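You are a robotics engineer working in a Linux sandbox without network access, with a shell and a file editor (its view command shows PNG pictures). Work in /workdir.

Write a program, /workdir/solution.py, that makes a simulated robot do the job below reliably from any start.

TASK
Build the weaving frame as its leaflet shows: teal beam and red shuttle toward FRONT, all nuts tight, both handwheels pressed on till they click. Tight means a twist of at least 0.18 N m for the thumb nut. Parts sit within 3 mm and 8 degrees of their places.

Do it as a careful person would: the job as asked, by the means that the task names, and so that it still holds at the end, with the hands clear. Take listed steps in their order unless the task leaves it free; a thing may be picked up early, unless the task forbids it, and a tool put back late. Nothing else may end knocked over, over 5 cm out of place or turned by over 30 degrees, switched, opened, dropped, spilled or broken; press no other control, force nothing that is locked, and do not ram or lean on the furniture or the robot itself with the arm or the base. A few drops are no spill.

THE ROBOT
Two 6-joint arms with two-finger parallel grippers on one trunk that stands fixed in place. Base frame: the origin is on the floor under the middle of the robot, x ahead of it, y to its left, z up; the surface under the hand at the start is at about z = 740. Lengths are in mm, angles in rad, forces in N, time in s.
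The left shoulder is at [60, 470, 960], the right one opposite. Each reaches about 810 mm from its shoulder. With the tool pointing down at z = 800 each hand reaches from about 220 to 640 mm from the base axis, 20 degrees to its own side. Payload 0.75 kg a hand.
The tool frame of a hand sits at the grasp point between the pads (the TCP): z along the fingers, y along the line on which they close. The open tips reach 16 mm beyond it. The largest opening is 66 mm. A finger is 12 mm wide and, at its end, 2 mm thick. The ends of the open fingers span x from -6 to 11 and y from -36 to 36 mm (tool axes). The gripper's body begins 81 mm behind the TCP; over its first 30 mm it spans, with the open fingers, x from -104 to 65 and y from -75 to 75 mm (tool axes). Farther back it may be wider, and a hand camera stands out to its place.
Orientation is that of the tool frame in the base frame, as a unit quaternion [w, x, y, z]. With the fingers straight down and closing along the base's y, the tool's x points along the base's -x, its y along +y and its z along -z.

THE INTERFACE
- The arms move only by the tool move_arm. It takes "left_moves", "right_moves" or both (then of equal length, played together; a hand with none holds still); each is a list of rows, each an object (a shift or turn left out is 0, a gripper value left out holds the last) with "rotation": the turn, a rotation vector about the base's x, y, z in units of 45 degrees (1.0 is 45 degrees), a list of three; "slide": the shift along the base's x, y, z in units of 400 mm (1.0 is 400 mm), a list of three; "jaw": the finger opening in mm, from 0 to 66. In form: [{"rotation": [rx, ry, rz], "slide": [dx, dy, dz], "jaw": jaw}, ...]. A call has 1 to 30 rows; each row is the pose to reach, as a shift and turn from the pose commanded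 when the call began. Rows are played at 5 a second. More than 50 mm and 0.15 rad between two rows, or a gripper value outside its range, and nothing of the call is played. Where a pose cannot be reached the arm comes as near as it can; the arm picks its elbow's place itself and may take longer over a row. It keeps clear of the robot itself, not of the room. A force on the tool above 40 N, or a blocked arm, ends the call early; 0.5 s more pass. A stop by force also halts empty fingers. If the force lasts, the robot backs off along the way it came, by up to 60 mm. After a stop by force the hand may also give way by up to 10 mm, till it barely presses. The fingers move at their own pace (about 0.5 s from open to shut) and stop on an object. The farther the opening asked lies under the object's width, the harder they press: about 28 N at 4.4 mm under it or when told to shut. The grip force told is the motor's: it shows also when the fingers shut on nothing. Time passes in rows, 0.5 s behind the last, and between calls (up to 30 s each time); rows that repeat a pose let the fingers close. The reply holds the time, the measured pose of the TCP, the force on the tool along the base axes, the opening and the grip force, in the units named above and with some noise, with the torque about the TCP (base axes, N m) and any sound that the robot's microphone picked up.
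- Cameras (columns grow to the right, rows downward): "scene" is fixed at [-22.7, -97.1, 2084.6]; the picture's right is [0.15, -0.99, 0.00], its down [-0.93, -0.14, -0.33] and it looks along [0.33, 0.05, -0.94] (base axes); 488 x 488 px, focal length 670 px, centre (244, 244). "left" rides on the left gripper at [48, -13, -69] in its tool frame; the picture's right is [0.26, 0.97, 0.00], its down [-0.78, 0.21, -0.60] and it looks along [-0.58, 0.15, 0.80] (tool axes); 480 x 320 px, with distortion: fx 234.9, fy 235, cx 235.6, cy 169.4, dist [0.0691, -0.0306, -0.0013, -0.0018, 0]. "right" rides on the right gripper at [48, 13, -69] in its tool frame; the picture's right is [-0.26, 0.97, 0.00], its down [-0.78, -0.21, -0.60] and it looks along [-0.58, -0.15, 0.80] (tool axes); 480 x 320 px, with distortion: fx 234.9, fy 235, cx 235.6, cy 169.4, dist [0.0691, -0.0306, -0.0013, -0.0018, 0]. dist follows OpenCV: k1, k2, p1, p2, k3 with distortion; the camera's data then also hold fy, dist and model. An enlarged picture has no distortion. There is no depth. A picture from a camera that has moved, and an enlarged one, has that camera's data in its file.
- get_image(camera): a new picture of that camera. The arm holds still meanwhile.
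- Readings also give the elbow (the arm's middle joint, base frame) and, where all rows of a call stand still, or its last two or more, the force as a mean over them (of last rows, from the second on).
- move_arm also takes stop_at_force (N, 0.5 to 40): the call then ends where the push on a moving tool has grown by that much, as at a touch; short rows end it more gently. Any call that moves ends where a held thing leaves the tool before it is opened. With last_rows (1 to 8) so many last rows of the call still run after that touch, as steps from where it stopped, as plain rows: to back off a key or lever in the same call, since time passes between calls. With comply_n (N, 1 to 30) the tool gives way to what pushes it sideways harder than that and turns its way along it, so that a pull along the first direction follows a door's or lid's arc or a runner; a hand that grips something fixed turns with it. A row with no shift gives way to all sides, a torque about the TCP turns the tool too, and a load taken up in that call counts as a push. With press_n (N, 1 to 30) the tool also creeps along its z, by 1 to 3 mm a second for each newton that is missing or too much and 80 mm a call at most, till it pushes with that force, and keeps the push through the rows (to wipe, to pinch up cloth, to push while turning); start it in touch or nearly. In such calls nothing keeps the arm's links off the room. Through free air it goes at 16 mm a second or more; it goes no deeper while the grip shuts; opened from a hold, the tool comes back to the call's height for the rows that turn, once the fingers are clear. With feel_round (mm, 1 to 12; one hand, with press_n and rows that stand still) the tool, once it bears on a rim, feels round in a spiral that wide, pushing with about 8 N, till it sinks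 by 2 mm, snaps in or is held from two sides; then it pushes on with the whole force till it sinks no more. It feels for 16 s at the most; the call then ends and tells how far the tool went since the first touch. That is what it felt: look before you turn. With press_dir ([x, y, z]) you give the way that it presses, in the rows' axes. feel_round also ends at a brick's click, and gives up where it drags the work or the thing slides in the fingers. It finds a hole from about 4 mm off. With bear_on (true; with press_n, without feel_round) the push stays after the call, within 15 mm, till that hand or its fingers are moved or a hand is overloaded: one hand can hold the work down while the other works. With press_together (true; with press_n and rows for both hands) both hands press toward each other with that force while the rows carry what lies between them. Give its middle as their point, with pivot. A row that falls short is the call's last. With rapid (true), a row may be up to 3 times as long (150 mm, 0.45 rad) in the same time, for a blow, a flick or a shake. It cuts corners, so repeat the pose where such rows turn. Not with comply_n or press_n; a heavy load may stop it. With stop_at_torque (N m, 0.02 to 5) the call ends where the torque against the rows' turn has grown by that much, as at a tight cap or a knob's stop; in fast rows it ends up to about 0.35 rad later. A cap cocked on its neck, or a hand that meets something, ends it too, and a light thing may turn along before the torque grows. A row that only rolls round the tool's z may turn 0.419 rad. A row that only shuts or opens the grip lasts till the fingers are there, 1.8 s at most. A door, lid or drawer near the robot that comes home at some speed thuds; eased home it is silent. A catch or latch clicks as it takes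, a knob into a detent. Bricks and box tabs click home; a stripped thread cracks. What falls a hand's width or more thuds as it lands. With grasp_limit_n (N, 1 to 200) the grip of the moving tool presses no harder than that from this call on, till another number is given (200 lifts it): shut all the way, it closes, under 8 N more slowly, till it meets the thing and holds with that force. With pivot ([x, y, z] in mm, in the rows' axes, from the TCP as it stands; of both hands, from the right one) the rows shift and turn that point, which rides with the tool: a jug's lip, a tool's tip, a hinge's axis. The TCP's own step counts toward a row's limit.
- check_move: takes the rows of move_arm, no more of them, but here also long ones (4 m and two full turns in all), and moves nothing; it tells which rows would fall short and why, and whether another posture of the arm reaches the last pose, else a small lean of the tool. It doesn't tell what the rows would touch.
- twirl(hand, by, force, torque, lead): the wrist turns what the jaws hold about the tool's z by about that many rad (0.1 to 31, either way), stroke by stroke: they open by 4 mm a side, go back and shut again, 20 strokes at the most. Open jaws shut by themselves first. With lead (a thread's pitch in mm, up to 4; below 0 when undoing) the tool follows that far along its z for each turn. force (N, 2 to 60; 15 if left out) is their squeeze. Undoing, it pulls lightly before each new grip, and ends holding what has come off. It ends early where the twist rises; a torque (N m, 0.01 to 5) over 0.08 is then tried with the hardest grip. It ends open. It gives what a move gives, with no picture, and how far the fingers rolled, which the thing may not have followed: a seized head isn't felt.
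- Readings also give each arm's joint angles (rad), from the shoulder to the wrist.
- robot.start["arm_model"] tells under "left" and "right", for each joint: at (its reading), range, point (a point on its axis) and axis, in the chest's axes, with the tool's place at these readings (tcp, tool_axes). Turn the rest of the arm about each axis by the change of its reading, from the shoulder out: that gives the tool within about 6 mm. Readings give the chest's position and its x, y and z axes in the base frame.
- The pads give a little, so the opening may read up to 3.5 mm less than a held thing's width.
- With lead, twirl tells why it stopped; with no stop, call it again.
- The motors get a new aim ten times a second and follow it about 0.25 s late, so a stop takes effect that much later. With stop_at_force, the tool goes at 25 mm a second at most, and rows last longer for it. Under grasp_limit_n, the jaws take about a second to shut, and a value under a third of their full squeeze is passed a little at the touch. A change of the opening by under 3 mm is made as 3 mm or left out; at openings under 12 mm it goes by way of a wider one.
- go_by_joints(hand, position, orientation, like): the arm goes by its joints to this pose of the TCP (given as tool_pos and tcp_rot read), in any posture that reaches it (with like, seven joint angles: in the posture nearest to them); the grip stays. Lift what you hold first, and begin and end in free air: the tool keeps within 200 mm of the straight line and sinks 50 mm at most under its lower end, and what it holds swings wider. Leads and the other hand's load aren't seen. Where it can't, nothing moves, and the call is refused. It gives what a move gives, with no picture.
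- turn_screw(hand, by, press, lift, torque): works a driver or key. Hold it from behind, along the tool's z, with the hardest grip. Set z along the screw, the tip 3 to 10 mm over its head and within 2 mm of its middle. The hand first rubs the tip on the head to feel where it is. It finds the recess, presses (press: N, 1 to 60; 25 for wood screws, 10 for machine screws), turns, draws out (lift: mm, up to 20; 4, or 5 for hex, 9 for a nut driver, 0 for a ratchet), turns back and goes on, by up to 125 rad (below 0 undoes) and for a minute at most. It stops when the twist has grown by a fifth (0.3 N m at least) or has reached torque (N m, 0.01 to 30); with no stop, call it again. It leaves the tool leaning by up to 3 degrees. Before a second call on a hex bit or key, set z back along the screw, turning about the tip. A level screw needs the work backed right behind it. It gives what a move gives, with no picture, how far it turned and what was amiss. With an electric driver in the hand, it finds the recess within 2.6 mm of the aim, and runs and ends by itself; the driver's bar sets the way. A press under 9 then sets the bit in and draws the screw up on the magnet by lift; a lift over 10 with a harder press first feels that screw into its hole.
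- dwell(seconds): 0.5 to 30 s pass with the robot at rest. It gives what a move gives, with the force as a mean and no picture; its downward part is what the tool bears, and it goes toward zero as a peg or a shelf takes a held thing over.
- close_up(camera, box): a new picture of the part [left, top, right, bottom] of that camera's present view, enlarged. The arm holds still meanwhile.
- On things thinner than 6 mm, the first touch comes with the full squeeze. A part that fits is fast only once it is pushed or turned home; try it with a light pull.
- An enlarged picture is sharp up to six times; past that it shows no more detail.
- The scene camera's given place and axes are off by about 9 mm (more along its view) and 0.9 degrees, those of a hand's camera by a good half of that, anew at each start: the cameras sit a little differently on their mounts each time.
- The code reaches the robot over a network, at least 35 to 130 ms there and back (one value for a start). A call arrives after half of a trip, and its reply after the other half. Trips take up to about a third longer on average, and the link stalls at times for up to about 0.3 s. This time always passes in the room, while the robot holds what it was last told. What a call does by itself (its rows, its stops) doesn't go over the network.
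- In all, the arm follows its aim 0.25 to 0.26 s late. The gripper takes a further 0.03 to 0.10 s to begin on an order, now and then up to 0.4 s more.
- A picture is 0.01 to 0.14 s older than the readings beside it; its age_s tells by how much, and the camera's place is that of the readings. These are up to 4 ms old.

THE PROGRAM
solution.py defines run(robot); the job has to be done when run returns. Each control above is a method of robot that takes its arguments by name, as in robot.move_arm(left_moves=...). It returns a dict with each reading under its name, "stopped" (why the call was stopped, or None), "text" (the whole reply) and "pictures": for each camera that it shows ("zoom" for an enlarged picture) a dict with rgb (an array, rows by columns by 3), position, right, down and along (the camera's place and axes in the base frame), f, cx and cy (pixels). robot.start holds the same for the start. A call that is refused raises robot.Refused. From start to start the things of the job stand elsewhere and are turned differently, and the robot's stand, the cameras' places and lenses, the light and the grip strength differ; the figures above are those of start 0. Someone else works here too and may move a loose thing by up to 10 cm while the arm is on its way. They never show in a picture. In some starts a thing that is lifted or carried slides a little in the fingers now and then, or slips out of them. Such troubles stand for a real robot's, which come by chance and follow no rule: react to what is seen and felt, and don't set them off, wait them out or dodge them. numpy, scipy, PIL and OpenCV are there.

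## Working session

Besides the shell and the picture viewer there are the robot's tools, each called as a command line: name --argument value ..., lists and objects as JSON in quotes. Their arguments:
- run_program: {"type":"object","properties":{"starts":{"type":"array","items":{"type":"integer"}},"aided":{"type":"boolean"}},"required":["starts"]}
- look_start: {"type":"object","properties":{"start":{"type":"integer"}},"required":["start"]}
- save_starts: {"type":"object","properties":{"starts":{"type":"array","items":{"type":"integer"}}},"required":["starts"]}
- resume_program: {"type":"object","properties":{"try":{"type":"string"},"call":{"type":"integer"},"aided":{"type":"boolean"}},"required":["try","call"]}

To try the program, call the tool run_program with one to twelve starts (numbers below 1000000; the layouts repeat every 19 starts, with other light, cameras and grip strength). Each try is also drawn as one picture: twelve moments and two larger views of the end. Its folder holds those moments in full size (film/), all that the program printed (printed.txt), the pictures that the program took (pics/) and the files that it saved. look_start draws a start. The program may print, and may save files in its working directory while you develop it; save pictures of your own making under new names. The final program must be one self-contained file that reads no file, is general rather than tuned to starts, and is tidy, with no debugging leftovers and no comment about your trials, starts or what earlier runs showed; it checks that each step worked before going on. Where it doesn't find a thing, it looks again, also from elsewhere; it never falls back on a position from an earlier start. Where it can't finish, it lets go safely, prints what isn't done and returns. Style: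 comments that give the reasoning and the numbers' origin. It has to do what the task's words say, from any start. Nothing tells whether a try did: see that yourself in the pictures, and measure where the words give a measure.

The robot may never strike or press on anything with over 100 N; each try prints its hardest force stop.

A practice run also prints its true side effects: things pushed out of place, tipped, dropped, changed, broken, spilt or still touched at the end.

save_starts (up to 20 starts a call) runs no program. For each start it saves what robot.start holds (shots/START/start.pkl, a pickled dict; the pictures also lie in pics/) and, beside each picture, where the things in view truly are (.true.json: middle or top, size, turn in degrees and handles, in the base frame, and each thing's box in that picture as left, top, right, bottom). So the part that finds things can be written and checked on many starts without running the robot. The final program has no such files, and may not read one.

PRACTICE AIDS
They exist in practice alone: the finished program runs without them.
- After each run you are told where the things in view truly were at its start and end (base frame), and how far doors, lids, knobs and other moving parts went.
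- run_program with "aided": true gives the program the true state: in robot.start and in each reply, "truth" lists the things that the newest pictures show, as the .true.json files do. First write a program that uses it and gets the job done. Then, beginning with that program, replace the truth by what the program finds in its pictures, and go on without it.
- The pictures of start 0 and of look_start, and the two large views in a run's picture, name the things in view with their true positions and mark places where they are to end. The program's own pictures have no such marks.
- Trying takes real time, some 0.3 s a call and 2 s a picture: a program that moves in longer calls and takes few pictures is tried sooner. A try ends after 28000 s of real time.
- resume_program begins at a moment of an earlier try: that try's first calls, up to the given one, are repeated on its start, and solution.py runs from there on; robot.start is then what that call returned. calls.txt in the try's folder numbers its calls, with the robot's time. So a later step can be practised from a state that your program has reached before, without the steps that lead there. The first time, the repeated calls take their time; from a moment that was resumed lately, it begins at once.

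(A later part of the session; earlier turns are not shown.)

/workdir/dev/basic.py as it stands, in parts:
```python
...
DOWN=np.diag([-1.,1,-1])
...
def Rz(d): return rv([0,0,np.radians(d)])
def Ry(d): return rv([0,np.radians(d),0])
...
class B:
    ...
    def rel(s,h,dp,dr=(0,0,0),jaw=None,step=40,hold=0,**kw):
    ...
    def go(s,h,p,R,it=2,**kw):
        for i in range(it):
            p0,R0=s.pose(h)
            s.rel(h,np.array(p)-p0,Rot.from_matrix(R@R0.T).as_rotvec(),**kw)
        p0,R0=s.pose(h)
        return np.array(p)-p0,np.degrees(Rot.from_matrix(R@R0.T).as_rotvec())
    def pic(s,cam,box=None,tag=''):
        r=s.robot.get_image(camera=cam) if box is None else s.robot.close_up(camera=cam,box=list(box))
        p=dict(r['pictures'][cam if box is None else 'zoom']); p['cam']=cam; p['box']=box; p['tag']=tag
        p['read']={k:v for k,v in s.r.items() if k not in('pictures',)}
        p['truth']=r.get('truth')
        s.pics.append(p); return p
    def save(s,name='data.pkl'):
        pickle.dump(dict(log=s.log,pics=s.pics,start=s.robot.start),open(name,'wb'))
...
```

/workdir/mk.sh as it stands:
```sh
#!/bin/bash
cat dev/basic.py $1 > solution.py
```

```bash
cd /workdir; cat > dev/e4.py <<'EOF'
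def run(robot):
    np.set_printoptions(precision=1,suppress=True,linewidth=200)
    b=B(robot)
    FULL=[0,0,480,320]
    def view(h,p,R,tag,zooms=([120,0,360,160],[120,120,360,280])):
        b.go(h,p,R,it=1); b.r=robot.dwell(seconds=0.5)
        b.pic(h,FULL,tag)
        for z in zooms: b.pic(h,z,tag)
    b.go('right',[260,-400,1000],DOWN,it=1)
    h='left'
    view(h,[380,230,880],DOWN,'nuts')
    view(h,[440,160,860],DOWN,'sides')
    view(h,[520,160,860],DOWN,'sides')
    view(h,[540,250,860],Rz(20)@DOWN,'caps')
    view(h,[480,250,830],Rz(-50)@DOWN,'cap')
    view(h,[480,200,860],Rz(-90)@DOWN,'sides90')
    view(h,[480,130,880],Rz(-90)@Ry(-15)@DOWN,'sides90')
    view(h,[420,60,890],Rz(-45)@Ry(-10)@DOWN,'base')
    view(h,[400,20,900],DOWN,'base')
    for j in (66,50,40,30,20,10,0):
        b.rel(h,[0,0,0],jaw=j,hold=2); b.pic(h,FULL,'finger'); b.pic(h,[120,60,360,220],'finger')
    b.rel(h,[0,0,0],jaw=66,hold=2)
    view(h,[350,150,960],DOWN,'high',())
    view(h,[350,150,960],Rz(70)@DOWN,'high',())
    view(h,[400,300,900],Rz(140)@DOWN,'high',())
    view(h,[400,300,900],Rz(70)@DOWN,'high',())
    view(h,[300,300,900],Rz(0)@Ry(-20)@DOWN,'high',())
    b.go(h,[260,400,1000],DOWN,it=1)
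    h='right'
    view(h,[400,-30,900],DOWN,'base')
    for j in (66,50,40,30,20,10,0):
        b.rel(h,[0,0,0],jaw=j,hold=2); b.pic(h,FULL,'finger'); b.pic(h,[120,60,360,220],'finger')
    b.rel(h,[0,0,0],jaw=66,hold=2)
    view(h,[350,-215,860],DOWN,'wheels')
    view(h,[346,-215,850],Rz(90)@DOWN,'wheels')
    view(h,[346,-280,850],Rz(90)@Ry(-15)@DOWN,'wheels')
    view(h,[346,-280,880],Rz(0)@DOWN,'wheels')
    view(h,[346,-170,860],Rz(-90)@Ry(-15)@DOWN,'wheels')
    view(h,[400,-275,880],DOWN,'rack')
    view(h,[480,-275,880],DOWN,'rack')
    view(h,[570,-275,890],DOWN,'rack')
    view(h,[450,-300,880],Rz(90)@DOWN,'rack')
    view(h,[550,-330,890],Rz(90)@DOWN,'rack')
    view(h,[450,-200,880],Rz(0)@DOWN,'rack')
    view(h,[450,-230,880],Rz(-90)@DOWN,'rack')
    view(h,[530,-230,890],Rz(-70)@DOWN,'rack')
    view(h,[350,-150,960],DOWN,'high',())
    view(h,[300,-300,900],Ry(-20)@DOWN,'high',())
    b.go(h,[260,-400,1000],DOWN,it=1)
    b.pic('scene',[0,0,488,488],'scene')
    for bx in ([50,120,250,320],[230,130,430,330],[60,130,140,210],[120,135,200,215],[115,190,195,270],[190,140,270,220],[220,200,300,280],[335,145,415,225],[315,215,395,295],[290,260,370,340]):
        b.pic('scene',bx,'scene')
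    b.save()
EOF
./mk.sh dev/e4.py
```

```text
(no output)
```

run_program --starts '[0]'

```text
start 0: the program ran to its end; ended at 137 s after 194 calls; force stops 0; side effects: none; picture: runs/006_start0/film.png
truly, at the start (base frame, mm): frame base middle [515.0, -30.0, 790.0], turned -90.0 degrees; frame side middle [520.0, 125.0, 771.0], turned -91.0 degrees; frame side middle [520.0, 187.0, 771.0], turned -89.0 degrees; teal cloth beam middle [507.0, -282.0, 771.0], turned 0.0 degrees; cream warp beam middle [573.0, -282.0, 771.0], turned 0.0 degrees; bearing cap middle [462.0, 250.0, 760.0], turned 6.0 degrees; bearing cap middle [563.0, 339.0, 754.0], turned 9.0 degrees; bearing cap middle [549.0, 87.0, 756.0], turned -85.0 degrees; bearing cap middle [611.0, 277.0, 760.0], turned 0.0 degrees; heddle middle [628.0, -275.0, 796.0], turned -90.0 degrees; shed stick middle [452.0, -275.0, 773.0], turned -90.0 degrees; red stick shuttle middle [405.0, -275.0, 773.0], turned -90.0 degrees; handwheel middle [346.0, -180.0, 772.0], turned -161.0 degrees; handwheel middle [346.0, -250.0, 772.0], turned -161.0 degrees; thumb nut middle [355.0, 240.0, 757.0], turned -90.0 degrees; thumb nut middle [355.0, 178.0, 757.0], turned -90.0 degrees
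truly, at the end (base frame, mm): frame base middle [515.0, -30.0, 790.0], turned -90.0 degrees; frame side middle [520.0, 125.0, 771.0], turned -91.0 degrees; frame side middle [520.0, 187.0, 771.0], turned -89.0 degrees; teal cloth beam middle [507.0, -282.0, 771.0], turned 0.0 degrees; cream warp beam middle [573.0, -282.0, 771.0], turned 0.0 degrees; bearing cap middle [462.0, 250.0, 760.0], turned 6.0 degrees; bearing cap middle [563.0, 339.0, 754.0], turned 9.0 degrees; bearing cap middle [549.0, 87.0, 756.0], turned -85.0 degrees; bearing cap middle [611.0, 277.0, 760.0], turned 0.0 degrees; heddle middle [628.0, -275.0, 796.0], turned -90.0 degrees; shed stick middle [452.0, -275.0, 773.0], turned -90.0 degrees; red stick shuttle middle [405.0, -275.0, 773.0], turned -90.0 degrees; handwheel middle [346.0, -180.0, 772.0], turned -161.0 degrees; handwheel middle [346.0, -250.0, 772.0], turned -161.0 degrees; thumb nut middle [355.0, 240.0, 757.0], turned -90.0 degrees; thumb nut middle [355.0, 178.0, 757.0], turned -90.0 degrees
```

```bash
cd /workdir; d=$(ls -d runs/* | tail -1); cp $d/data.pkl dev/geo0.pkl; cat > dev/show.py <<'EOF'
import pickle,sys,numpy as np,cv2
def sheet(ims,out,cols=4,scale=1.,labels=None):
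    ims=[cv2.resize(i,None,fx=scale,fy=scale,interpolation=cv2.INTER_CUBIC if scale>1 else cv2.INTER_AREA) if scale!=1 else i.copy() for i in ims]
    h=max(i.shape[0] for i in ims); w=max(i.shape[1] for i in ims)
    cols=min(cols,len(ims))
    W=np.zeros((h*((len(ims)+cols-1)//cols),w*cols,3),np.uint8)
    for j,i in enumerate(ims):
        if labels is not None: cv2.putText(i,str(labels[j]),(2,14),0,0.5,(0,0,0),3); cv2.putText(i,str(labels[j]),(2,14),0,0.5,(255,255,0),1)
        W[(j//cols)*h:(j//cols)*h+i.shape[0],(j%cols)*w:(j%cols)*w+i.shape[1]]=i
    cv2.imwrite(out,W[...,::-1])
EOF
python3 - <<'EOF'
import sys; sys.path.insert(0,'dev')
from show import *
d=pickle.load(open('dev/geo0.pkl','rb')); P=d['pics']
print([(i,p['cam'][0],p['tag']) for i,p in enumerate(P) if p['box']==[0,0,480,320]],len(P))
idx=[i for i,p in enumerate(P) if p['box']==[0,0,480,320] and p['tag'] not in('finger','high')]
sheet([P[i]['rgb'] for i in idx],'pics/a.png',4,1,idx)
EOF
```

```text
[(0, 'l', 'nuts'), (3, 'l', 'sides'), (6, 'l', 'sides'), (9, 'l', 'caps'), (12, 'l', 'cap'), (15, 'l', 'sides90'), (18, 'l', 'sides90'), (21, 'l', 'base'), (24, 'l', 'base'), (27, 'l', 'finger'), (29, 'l', 'finger'), (31, 'l', 'finger'), (33, 'l', 'finger'), (35, 'l', 'finger'), (37, 'l', 'finger'), (39, 'l', 'finger'), (41, 'l', 'high'), (42, 'l', 'high'), (43, 'l', 'high'), (44, 'l', 'high'), (45, 'l', 'high'), (46, 'r', 'base'), (49, 'r', 'finger'), (51, 'r', 'finger'), (53, 'r', 'finger'), (55, 'r', 'finger'), (57, 'r', 'finger'), (59, 'r', 'finger'), (61, 'r', 'finger'), (63, 'r', 'wheels'), (66, 'r', 'wheels'), (69, 'r', 'wheels'), (72, 'r', 'wheels'), (75, 'r', 'wheels'), (78, 'r', 'rack'), (81, 'r', 'rack'), (84, 'r', 'rack'), (87, 'r', 'rack'), (90, 'r', 'rack'), (93, 'r', 'rack'), (96, 'r', 'rack'),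 (99, 'r', 'rack'), (102, 'r', 'high'), (103, 'r', 'high')] 115
```

View /workdir/pics/a.png

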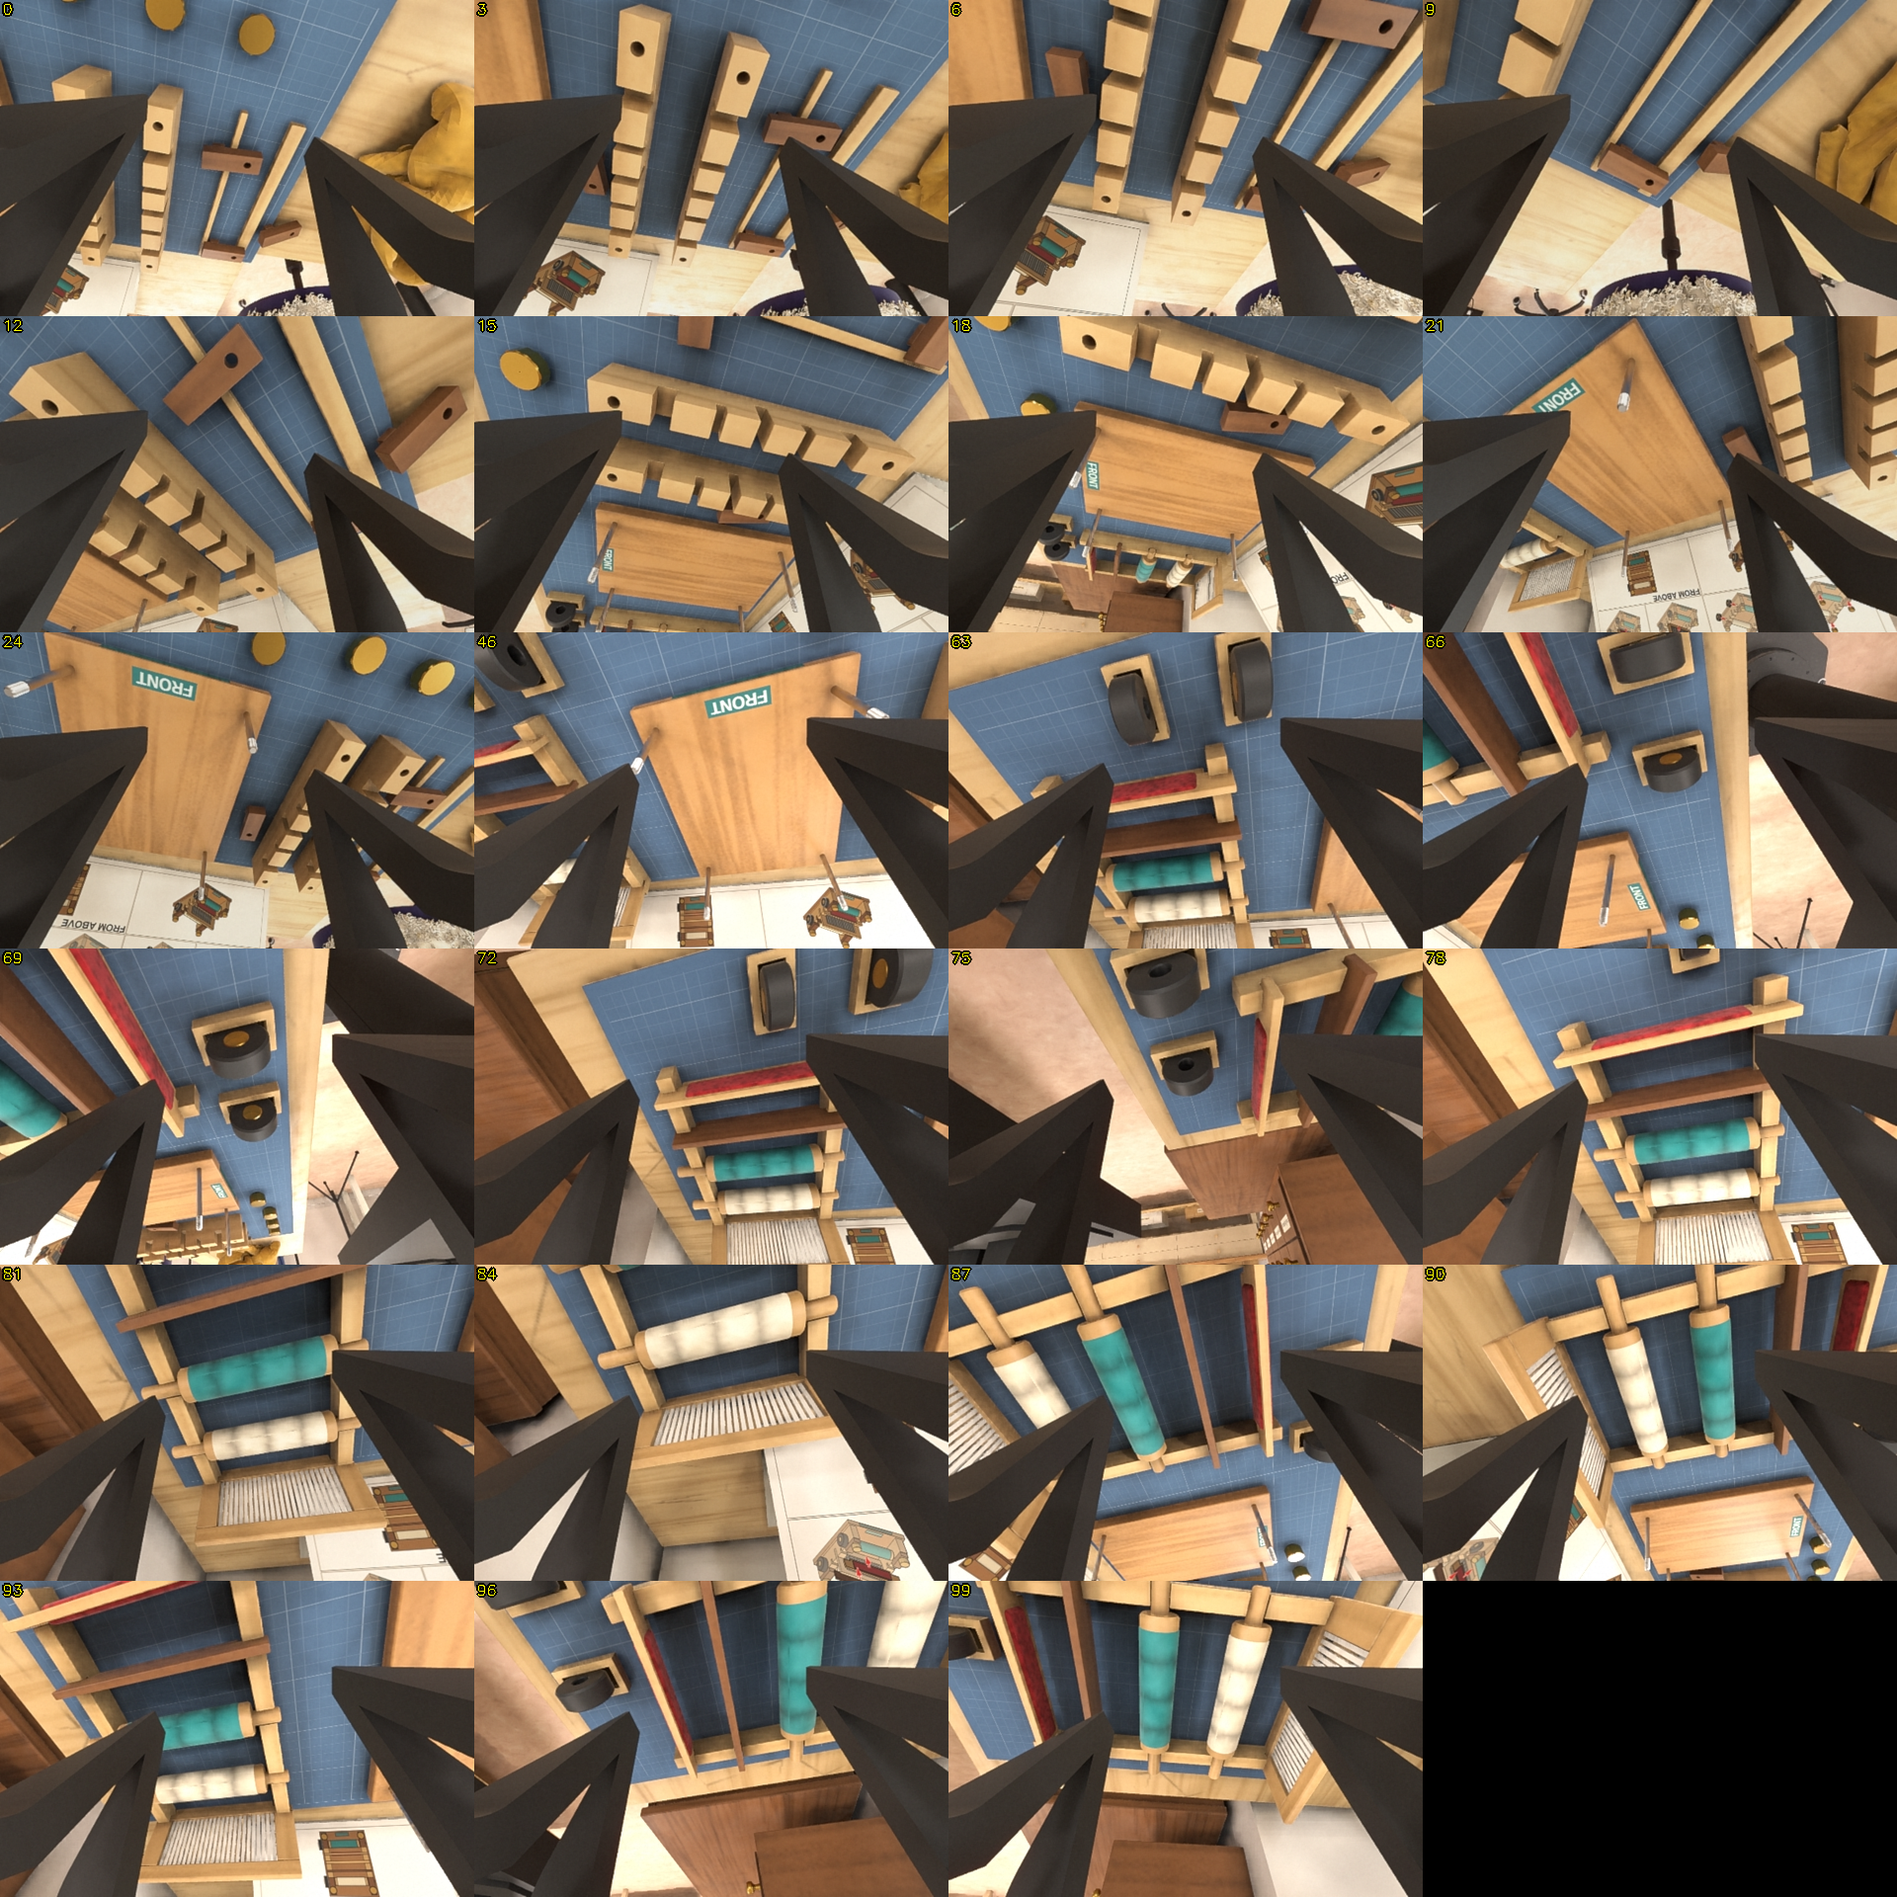

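```bash
cd /workdir; cat > dev/cam.py <<'EOF'
import numpy as np, cv2
from scipy.spatial.transform import Rotation as Rot
def campose(p):
    R=np.array([p['right'],p['down'],p['along']],float).T
    u,s,vt=np.linalg.svd(R); T=np.eye(4); T[:3,:3]=u@vt; T[:3,3]=p['position']; return T
def proj(p,T,X):
    c=(np.asarray(X,float)-T[:3,3])@T[:3,:3]
    return np.stack([c[...,0]/c[...,2]*p['f']+p['cx']-.5,c[...,1]/c[...,2]*p['f']+p['cy']-.5],-1)
def ortho(p,T,x0,x1,y0,y1,z,s):
    xs=np.arange(x1,x0,-1/s); ys=np.arange(y1,y0,-1/s)
    X=np.stack(np.broadcast_arrays(xs[:,None],ys[None,:],z),-1)
    uv=proj(p,T,X).astype(np.float32)
    return cv2.remap(p['rgb'],uv[...,0],uv[...,1],cv2.INTER_CUBIC)
EOF
python3 - <<'EOF'
import sys; sys.path.insert(0,'dev')
from show import *; from cam import *
d=pickle.load(open('dev/geo0.pkl','rb')); P=d['pics']
a=ortho(P[105],campose(P[105]),250,740,-460,400,749,2.2); b=ortho(P[106],campose(P[106]),250,740,-460,400,749,2.2)
m=np.where((a.sum(2)>0)[...,None],a,b); m[:,950:]=np.where((b[:,950:].sum(2)>0)[...,None],b[:,950:],a[:,950:])
for x in range(250,750,50): cv2.putText(m,str(x),(0,int((740-x)*2.2)+4),0,.5,(255,255,0),1); cv2.line(m,(35,int((740-x)*2.2)),(45,int((740-x)*2.2)),(255,255,0))
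for y in range(-450,400,50): cv2.putText(m,str(y),(int((400-y)*2.2)-12,14),0,.5,(255,0,0),1); cv2.line(m,(int((400-y)*2.2),16),(int((400-y)*2.2),26),(255,0,0))
cv2.imwrite('pics/a.png',m[...,::-1])
EOF
```

```text
(no output)
```

View /workdir/pics/a.png

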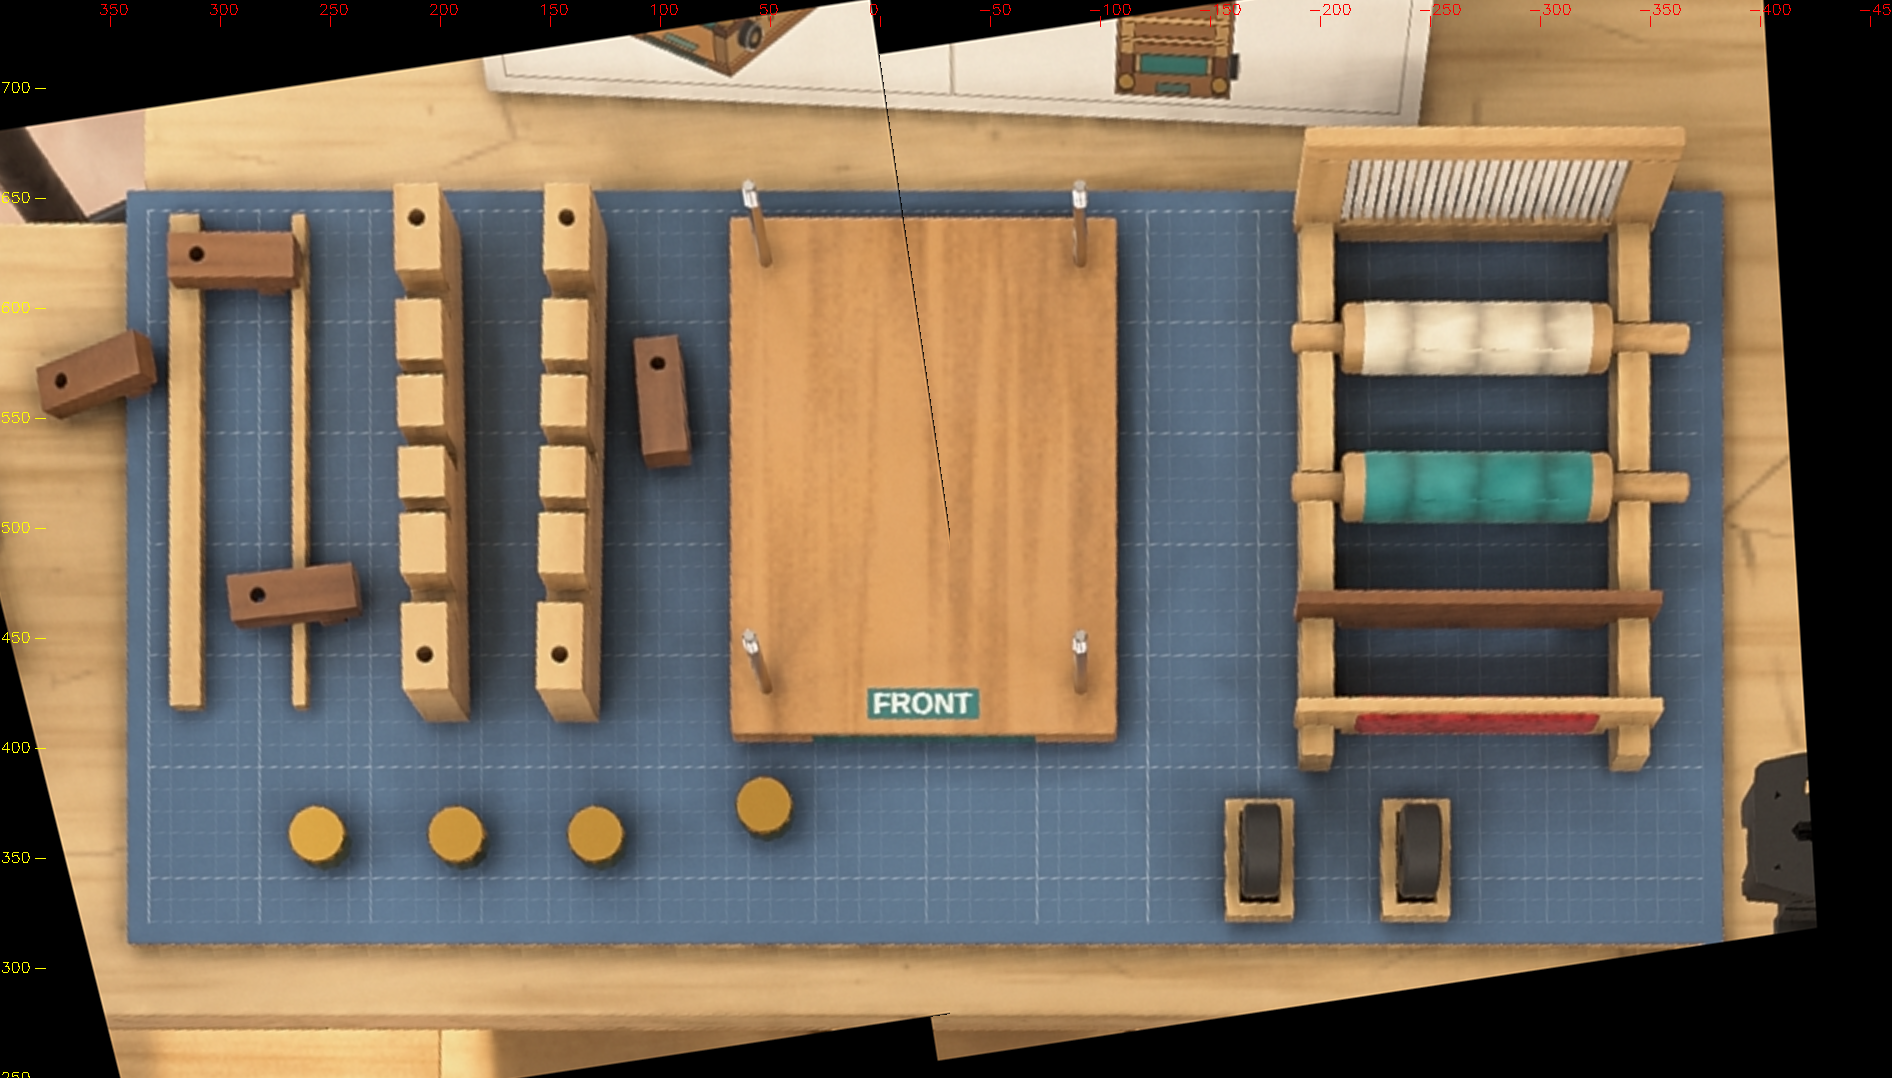

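```bash
cd /workdir; python3 - <<'EOF'
import sys; sys.path.insert(0,'dev')
from show import *; from cam import *
d=pickle.load(open('dev/geo0.pkl','rb')); P=d['pics']
idx=[1,4,13,14,16,22,64,70,76,79,88,85]
sheet([P[i]['rgb'] for i in idx],'pics/a.png',3,1.34,idx)
EOF
```

```text
(no output)
```

View /workdir/pics/a.png

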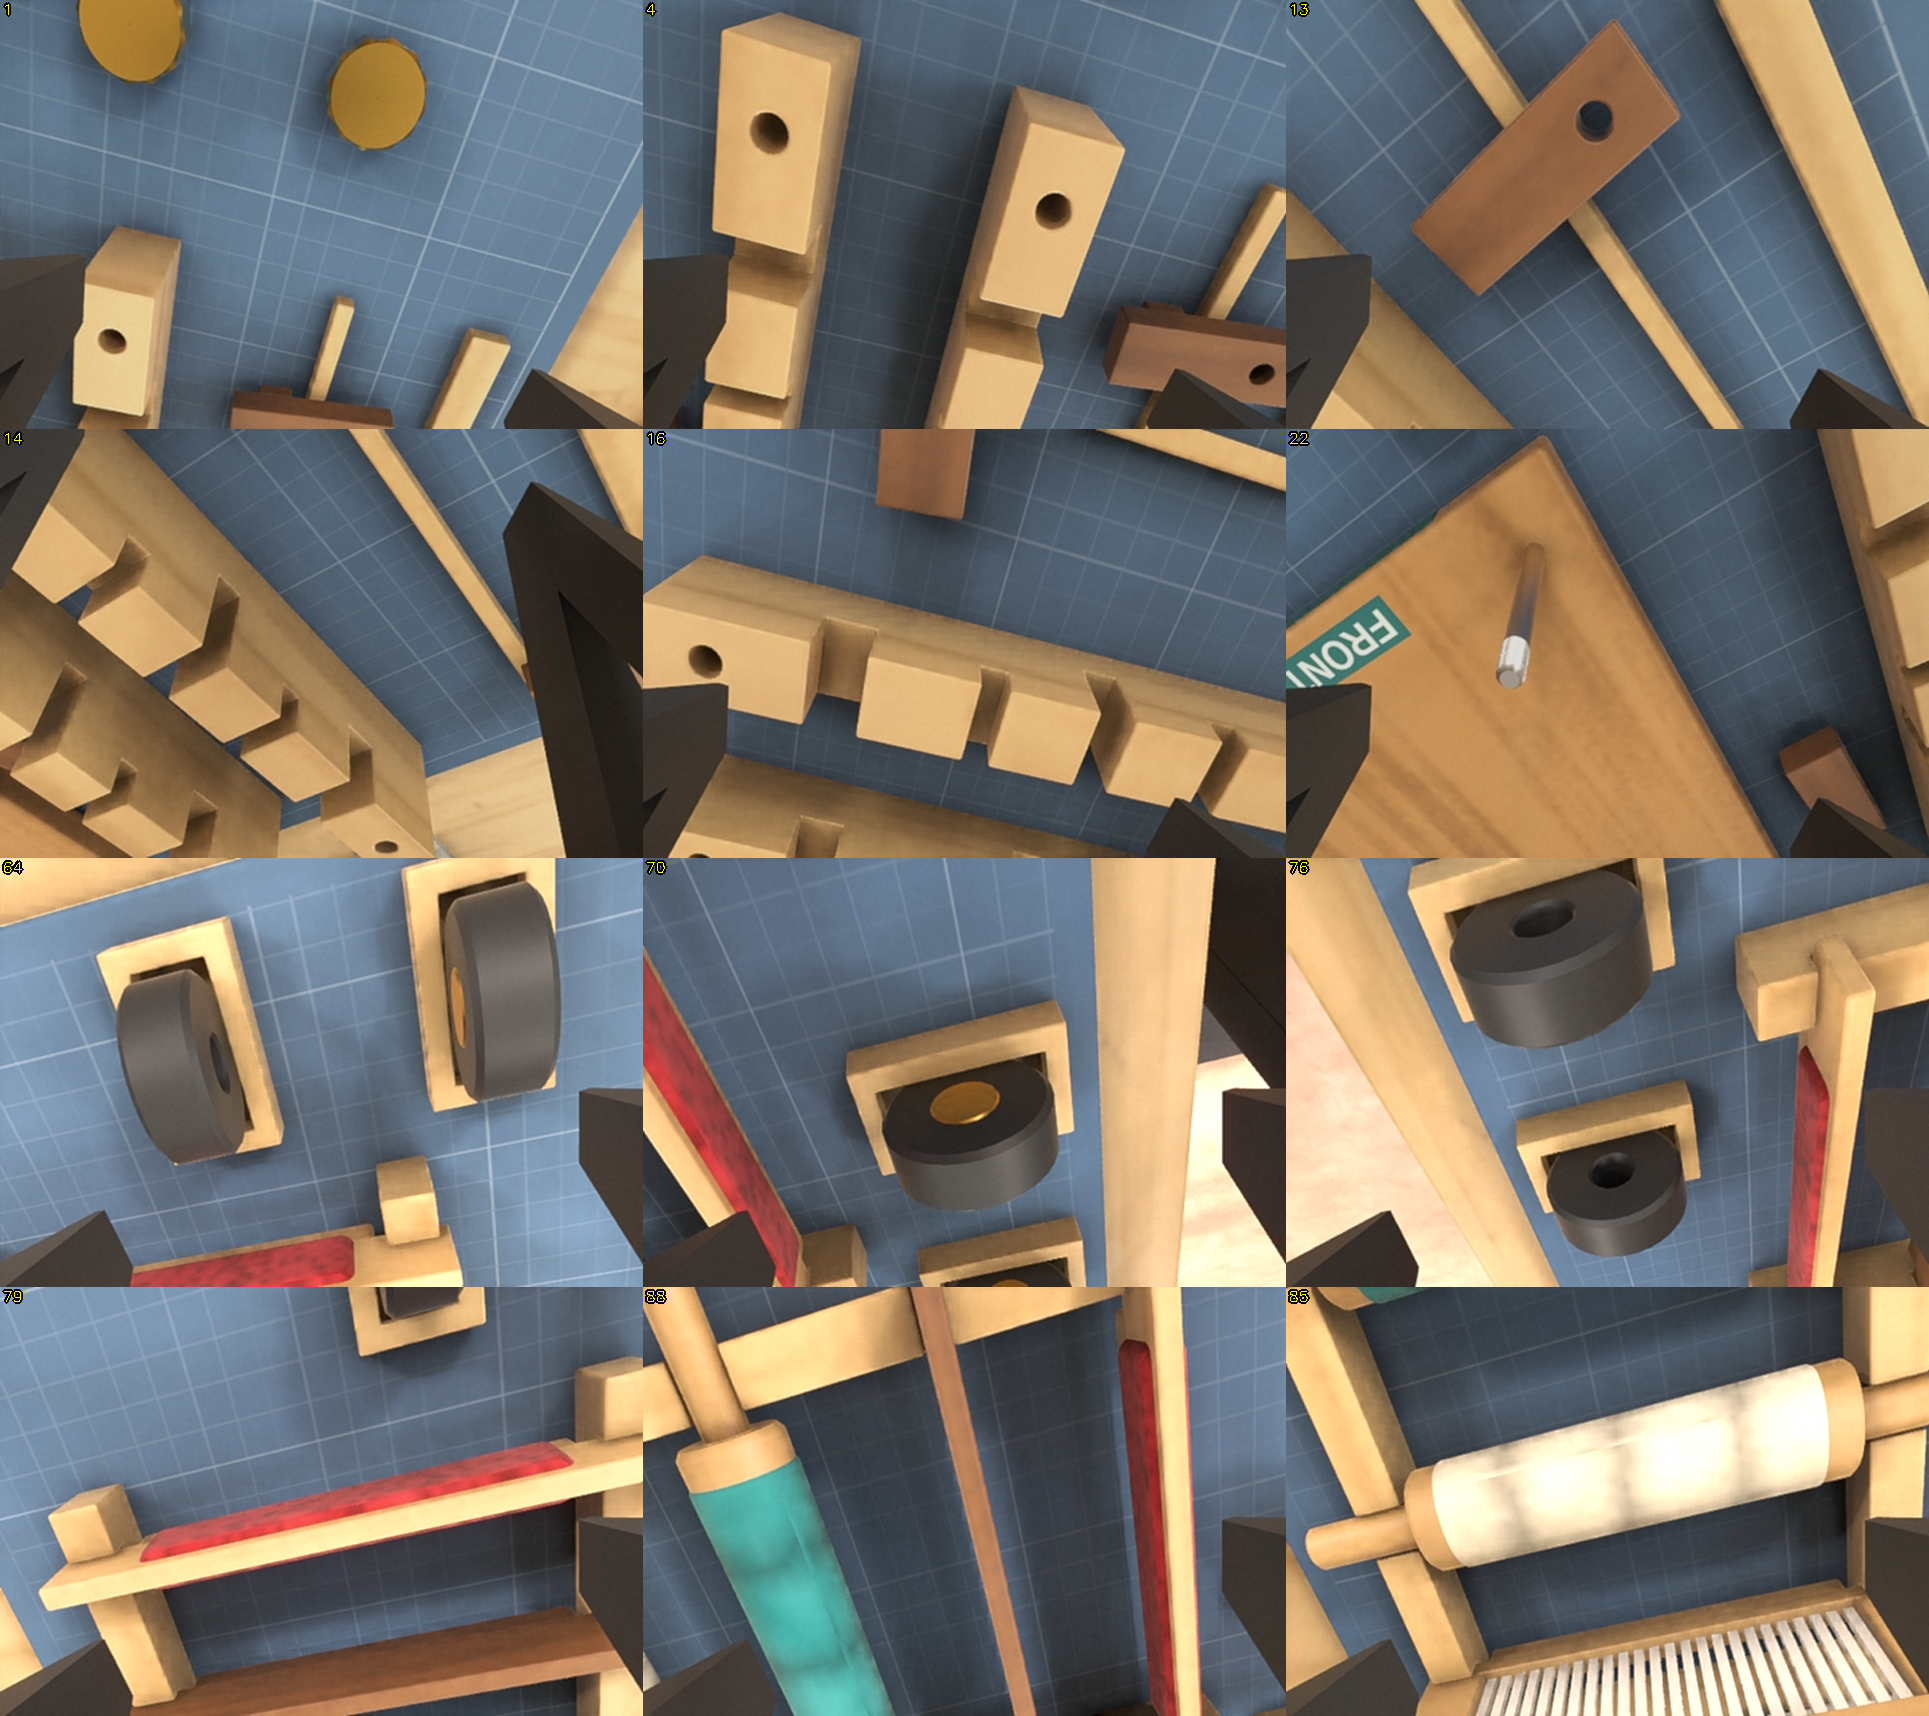

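```bash
cd /workdir; cat > dev/grid0.py <<'EOF'
import numpy as np, cv2
from scipy.spatial.transform import Rotation as Rot
from cam import *
def rv(v): return Rot.from_rotvec(np.asarray(v,float)).as_matrix()
def bluemask(rgb):
    f=cv2.GaussianBlur(rgb.astype(np.float32),(0,0),0.8)+4
    return (f[...,2]>1.15*f[...,0])&(f[...,2]>1.04*f[...,1])&(f[...,2]>35)
def ridges(p):
    rgb=p['rgb']; m=cv2.erode(bluemask(rgb).astype(np.uint8),np.ones((7,7)))>0
    g=np.log(rgb[...,:2].astype(np.float32).sum(2)+10)
    s=cv2.GaussianBlur(g,(0,0),1.0)
    xx=cv2.Sobel(s,-1,2,0,ksize=3)/4; yy=cv2.Sobel(s,-1,0,2,ksize=3)/4; xy=cv2.Sobel(s,-1,1,1,ksize=3)/4
    lam=-(xx+yy)/2+np.sqrt(((xx-yy)/2)**2+xy**2)
    B=lambda a:cv2.GaussianBlur(a*m,(0,0),2.5)
    # structure tensor of the hessian
    a=B(xx*xx+xy*xy); b=B(xy*(xx+yy)); c=B(yy*yy+xy*xy)
    ang=.5*np.arctan2(2*b,a-c); coh=np.sqrt((a-c)**2+4*b*b)/(a+c+1e-12)
    return m,lam,ang,coh,-(xx+yy)
def coarse(p,T,z0,gx,gy):
    m,lam,ang,coh,lap=ridges(p)
    sel=m&(lam>np.percentile(lam[m],70))
    v,u=np.nonzero(sel)
    ray=np.stack([(u+.5-p['cx'])/p['f'],(v+.5-p['cy'])/p['f'],np.ones(len(u))],1)
    t=np.stack([-np.sin(ang[sel]),np.cos(ang[sel]),0*u],1)
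    n=np.cross(ray,t); n/=np.linalg.norm(n,axis=1)[:,None]
    w0=coh[sel]**3*np.minimum(lam[sel],np.percentile(lam[sel],90))
    R=T[:3,:3].copy()
    for sig in (.2,.15,.1,.07,.05,.04,.03,.03):
        N=n@R.T; k=(np.abs(N[:,1])<np.abs(N[:,0])).astype(int)
        d=np.eye(3)[k]; r=(N*d).sum(1); J=np.cross(N,d); w=w0/(1+(r/sig)**2)**2
        R=rv(-np.linalg.solve((J*w[:,None]).T@J,J.T@(w*r)))@R
    W=ray@R.T; ok=W[:,2]<-.3; xy=W[ok,:2]/-W[ok,2:]; k=k[ok]; wl=(lam[sel]*coh[sel])[ok]
    h0=T[2,3]-z0; hs=h0+np.arange(-25,25,.25)
    Z=[np.exp(2j*np.pi*hs[:,None]*xy[k!=a,a]/10)@wl[k!=a] for a in (0,1)]
    i=np.argmax(abs(Z[0])+abs(Z[1])); h=hs[i]; out=np.eye(4); out[:3,:3]=R; out[2,3]=z0+h; q=[]
    for a,g in ((0,gx),(1,gy)):
        ph=np.angle(Z[a][i])/2/np.pi*10; c=h*xy[k!=a,a]-ph; ww=wl[k!=a]
        near=np.abs(c-np.round(c/10)*10)<2.5; idx=np.round(c/10).astype(int)%5
        sc=np.array([ (ww[near&(idx==j)]**2).sum()/(1+(near&(idx==j)).sum()) for j in range(5)]); j=np.argmax(sc)
        pos=g-(ph+10*j); out[a,3]=pos+np.round((T[a,3]-pos)/50)*50; q+= [abs(Z[a][i])/ww.sum(),np.sort(sc)[-1]/np.sort(sc)[-2]]
    return out,q
def refine(p,T,z0,gx,gy,its=(3,2,1.5,1.5)):
    m,lam,ang,coh,lap=ridges(p); mf=m.astype(np.float32)
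    g=cv2.GaussianBlur(np.log(p['rgb'][...,:2].astype(np.float32).sum(2)+10),(0,0),.6)
    I,Jj=np.meshgrid(np.arange(0,33),np.arange(0,71),indexing='ij'); I=I.ravel(); Jj=Jj.ravel()
    X=np.concatenate([np.stack([gx-10*I,gy-10*Jj-5,0*I+z0],1)[Jj<70],np.stack([gx-10*I-5,gy-10*Jj,0*I+z0],1)[I<32]])
    D=np.concatenate([np.tile([1.,0,0],((Jj<70).sum(),1)),np.tile([0,1.,0],((I<32).sum(),1))]); A=D[:,[1,0,2]]
    major=np.concatenate([(I%5==0)[Jj<70],(Jj%5==0)[I<32]])
    T=T.copy(); H,W=m.shape
    for rng in its:
        c=(X-T[:3,3])@T[:3,:3]; uv=proj(p,T,X); ok=(c[:,2]>20)&(uv[:,0]>3)&(uv[:,0]<W-4)&(uv[:,1]>3)&(uv[:,1]<H-4)
        ok[ok]=m[uv[ok,1].astype(int),uv[ok,0].astype(int)]
        x,d,a=X[ok],D[ok],A[ok]; uv=uv[ok]
        ta=proj(p,T,x+a*.5)-proj(p,T,x-a*.5); nn=np.stack([-ta[:,1],ta[:,0]],1); nn/=np.linalg.norm(nn,axis=1)[:,None]
        sc=((proj(p,T,x+d*.5)-proj(p,T,x-d*.5))*nn).sum(1)
        off=np.arange(-14,15)*.5
        S=(uv[:,None,None]+nn[:,None,None]*off[None,:,None,None]+ta[:,None,None]*np.linspace(-4,4,9)[None,None,:,None]).astype(np.float32)
        S=S.reshape(len(x),-1,2); pr=cv2.remap(g,S[...,0],S[...,1],cv2.INTER_LINEAR).reshape(len(x),len(off),-1).mean(2)
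        rid=pr[:,4:-4]-.5*(pr[:,:-8]+pr[:,8:]); o=off[4:-4]
        lim=np.minimum(rng*np.abs(sc),4.5)
        j=np.argmax(np.where(np.abs(o)[None]<=np.maximum(lim,1)[:,None],rid,-1)[:,1:-1],1)+1; r_=np.arange(len(x))
        y0,y1,y2=rid[r_,j-1],rid[r_,j],rid[r_,j+1]; good=(y1>=y0)&(y1>=y2)&(y1>.008)&(np.abs(sc)>.5)
        e=o[j]+.25*(y0-y2)/np.minimum(y0-2*y1+y2,-1e-9)
        c=(x-T[:3,3])@T[:3,:3]
        gc=np.stack([nn[:,0]/c[:,2],nn[:,1]/c[:,2],-(nn[:,0]*c[:,0]+nn[:,1]*c[:,1])/c[:,2]**2],1)*p['f']
        gw=gc@T[:3,:3].T; Jm=-np.concatenate([gw,np.cross(x-T[:3,3],gw)],1)
        dx=np.zeros(6)
        for it in range(5):
            r=e-Jm@dx; w=good*np.minimum(y1,.06)/(1+(r/(.25*rng))**2)**2
            dx=np.linalg.solve((Jm*w[:,None]).T@Jm+1e-6*np.eye(6),Jm.T@(w*e))
        T[:3,3]+=dx[:3]; T[:3,:3]=rv(dx[3:])@T[:3,:3]
    r=e-Jm@dx
    return T,dict(n=len(x),good=int(good.sum()),inl=int((good&(abs(r)<.5)).sum()),med=np.median(abs(r[good])),x=x[good],d=d[good],res=(r/sc)[good],y1=y1[good],major=major[ok][good])
EOF
python3 - <<'EOF'
import sys,time; sys.path.insert(0,'dev')
from show import *; from grid0 import *
np.set_printoptions(precision=2,suppress=True,linewidth=200)
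d=pickle.load(open('dev/geo0.pkl','rb')); P=d['pics']
res={}
for i,p in enumerate(P):
    if p['box']==[0,0,480,320] and p['tag']!='finger':
        t=time.time(); T0=campose(p); T,q=coarse(p,T0,749,641,321); T2,s=refine(p,T,749,641,321)
        print(i,p['cam'][0],T2[:3,3]-T0[:3,3],np.degrees(Rot.from_matrix(T2[:3,:3]@T0[:3,:3].T).as_rotvec()),'|',T2[:3,3]-T[:3,3],np.degrees(Rot.from_matrix(T2[:3,:3]@T[:3,:3].T).as_rotvec()),np.array(q),s['n'],s['good'],s['inl'],round(s['med'],2),round(time.time()-t,2))
        res[i]=(T2,s)
pickle.dump(res,open('dev/geo0_T.pkl','wb'))
EOF
```

```text
0 l [ 1.89  2.6  -1.3 ] [ 0.11 -0.67 -0.35] | [-3.32 -1.88 -0.3 ] [ 0.12 -1.01  1.83] [ 0.11 11.17  0.41  8.43] 603 568 517 0.14 0.16
3 l [ 1.22  2.64 -1.42] [ 0.06 -0.87 -0.37] | [2.66 0.01 1.08] [-0.3  -0.05  1.76] [0.23 8.03 0.55 7.7 ] 429 419 377 0.18 0.11
6 l [-13.94   2.1   -6.08] [ 0.99 -4.06 -2.51] | [-8.13  2.65 -2.58] [-0.55 -2.66 -0.16] [0.14 5.16 0.57 4.69] 245 153 79 0.46 0.07
9 l [ 1.01  2.3  -1.24] [ 0.46 -0.73 -0.25] | [ 6.95 -0.36  3.76] [-0.46  2.34  1.7 ] [ 0.49 14.68  0.8   9.99] 216 216 184 0.13 0.08
12 l [ 1.8   1.43 -0.94] [-0.24 -0.4  -0.32] | [ 3.78 -9.61  4.06] [ 3.83  1.15 -1.09] [ 0.62 11.44  0.71 11.92] 269 262 232 0.15 0.09
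15 l [ 3.06 -4.47 -0.27] [ 1.9   0.16 -1.79] | [ 3.7  -0.44  0.73] [0.25 0.9  0.09] [0.69 9.55 0.24 3.24] 462 263 115 0.58 0.1
18 l [  1.56 -20.55   6.27] [ 0.81 -0.89 -0.78] | [ 0.44  2.02 -1.23] [-0.63  0.21  0.37] [0.47 1.98 0.31 1.41] 383 203 121 0.39 0.08
21 l [ 2.72 11.36 -0.49] [-0.51 -0.49 -0.23] | [  7.96 -12.45   5.76] [ 3.43  2.16 -0.41] [ 0.64 12.22  0.24  1.05] 405 317 280 0.17 0.08
24 l [11.69 -2.18 24.56] [ 3.34  1.89 -1.62] | [-3.53  1.84 -0.19] [-0.25 -0.75 -0.08] [0.25 2.07 0.37 7.64] 555 231 98 0.63 0.1
41 l [ 2.63  2.84 -0.73] [-0.02 -0.68 -0.18] | [-0.2   3.32  0.02] [-0.86 -0.51  1.64] [0.05 1.97 0.42 6.92] 794 705 677 0.13 0.11
42 l [ 1.59  3.   -0.67] [ 0.66 -0.43 -0.13] | [ 12.56 -16.84   1.33] [ 3.5   2.97 -1.91] [0.34 4.22 0.21 1.17] 391 352 326 0.14 0.06
43 l [ 0.65  0.91 -1.44] [ 0.89  0.56 -0.35] | [ 5.62  0.16 -0.19] [-0.55  1.03 -2.19] [ 0.25 11.12  0.65  9.9 ] 276 269 247 0.13 0.07
44 l [-0.52  2.73 -1.74] [ 0.89 -0.5  -0.34] | [  2.63 -10.44  -0.24] [ 2.8   0.68 -0.74] [ 0.82  9.52  0.65 17.02] 239 237 230 0.18 0.07
45 l [ 2.43  3.06 -0.3 ] [-0.09 -0.62 -0.49] | [-8.27 -1.94 -7.05] [-0.53 -2.26  1.54] [ 0.26  8.31  0.53 15.61] 449 375 349 0.12 0.07
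46 r [ 3.74 -7.77 -7.03] [-2.62 -0.54  2.9 ] | [-3.14 -1.13 -0.78] [ 0.24 -0.75  0.38] [ 0.1   1.46  0.52 11.03] 505 327 158 0.52 0.1
63 r [22.19 -3.51  7.4 ] [-4.71  4.04  3.18] | [-0.8  -6.27  0.65] [ 1.3  -0.17  0.51] [ 0.12  2.07  0.49 13.57] 622 311 133 0.59 0.13
66 r [ 11.07  20.46 -11.55] [-4.96 -0.41  2.68] | [0.38 3.58 2.2 ] [-0.99  0.39 -0.44] [0.31 8.06 0.17 1.92] 463 204 63 0.78 0.09
69 r [10.73  5.34 -2.8 ] [-1.8   1.07  3.88] | [ 5.55 -1.71  3.2 ] [0.1  2.11 0.16] [0.54 7.09 0.36 2.34] 503 181 86 0.6 0.08
72 r [21.16 13.57 -5.  ] [-5.57  4.13  1.64] | [-0.08 -1.12  1.  ] [ 0.41 -0.14 -0.99] [0.3  2.16 0.44 8.1 ] 356 231 121 0.48 0.08
75 r [-1.78 -7.06 -3.31] [-2.7  -0.73  1.15] | [ 0.93  1.98 -7.06] [-1.58 -0.95 -1.28] [ 0.67 10.65  0.71  6.02] 190 163 157 0.12 0.04
78 r [19.67 -3.76  2.5 ] [-3.53  4.23  2.89] | [-4.57 -0.87 -1.25] [ 0.24 -1.13 -0.23] [ 0.23  8.31  0.52 12.5 ] 395 225 100 0.61 0.09
81 r [-41.98  -6.82  -4.08] [-1.95  0.82  1.21] | [-17.78   0.39  -7.58] [ 0.59 -4.88 -1.71] [ 0.18  9.03  0.68 17.5 ] 264 256 218 0.19 0.07
84 r [-23.83  -9.01  -5.3 ] [-1.18  4.47  2.99] | [-7.47  4.96  2.45] [-1.44 -1.87  0.13] [ 0.16  1.23  0.71 16.66] 187 130 71 0.46 0.06
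87 r [10.62  5.68 -2.88] [-2.35  1.31  1.33] | [ 3.95 -7.62 -1.63] [ 1.76  1.33 -1.35] [ 0.4  11.52  0.11  1.56] 749 452 401 0.17 0.11
90 r [  8.91 -14.39  -2.32] [-5.24  0.7   2.87] | [-0.51  0.68  2.93] [-0.39 -0.29 -0.06] [0.37 4.27 0.14 1.71] 403 177 85 0.55 0.08
93 r [-26.15  10.37   5.86] [-7.47  5.14  1.43] | [-1.66  4.29 -1.14] [-0.99 -0.5  -0.79] [0.18 8.5  0.68 5.06] 412 250 118 0.54 0.09
96 r [  8.75 -16.04   0.56] [1.72 3.99 1.76] | [ 0.07 -8.35  0.81] [ 2.03 -0.05 -0.48] [0.53 3.88 0.29 3.62] 272 170 90 0.48 0.07
99 r [-16.77 -18.44 -15.54] [ 0.05  6.72 -1.04] | [ 0.07  0.4  -0.29] [-0.31  0.01 -0.23] [0.39 1.03 0.49 5.6 ] 186 112 42 0.81 0.06
102 r [15.96 10.23  6.7 ] [-6.5   0.78  2.01] | [-4.06  6.26 -2.8 ] [-1.09 -0.98 -0.45] [ 0.13  1.31  0.34 11.12] 839 376 177 0.54 0.1
103 r [-25.97 -15.14   6.45] [-2.08  3.59  3.69] | [-1.88 -4.16 -1.55] [ 0.48 -0.54  0.62] [0.38 3.74 0.67 4.32] 205 129 82 0.28 0.06
```

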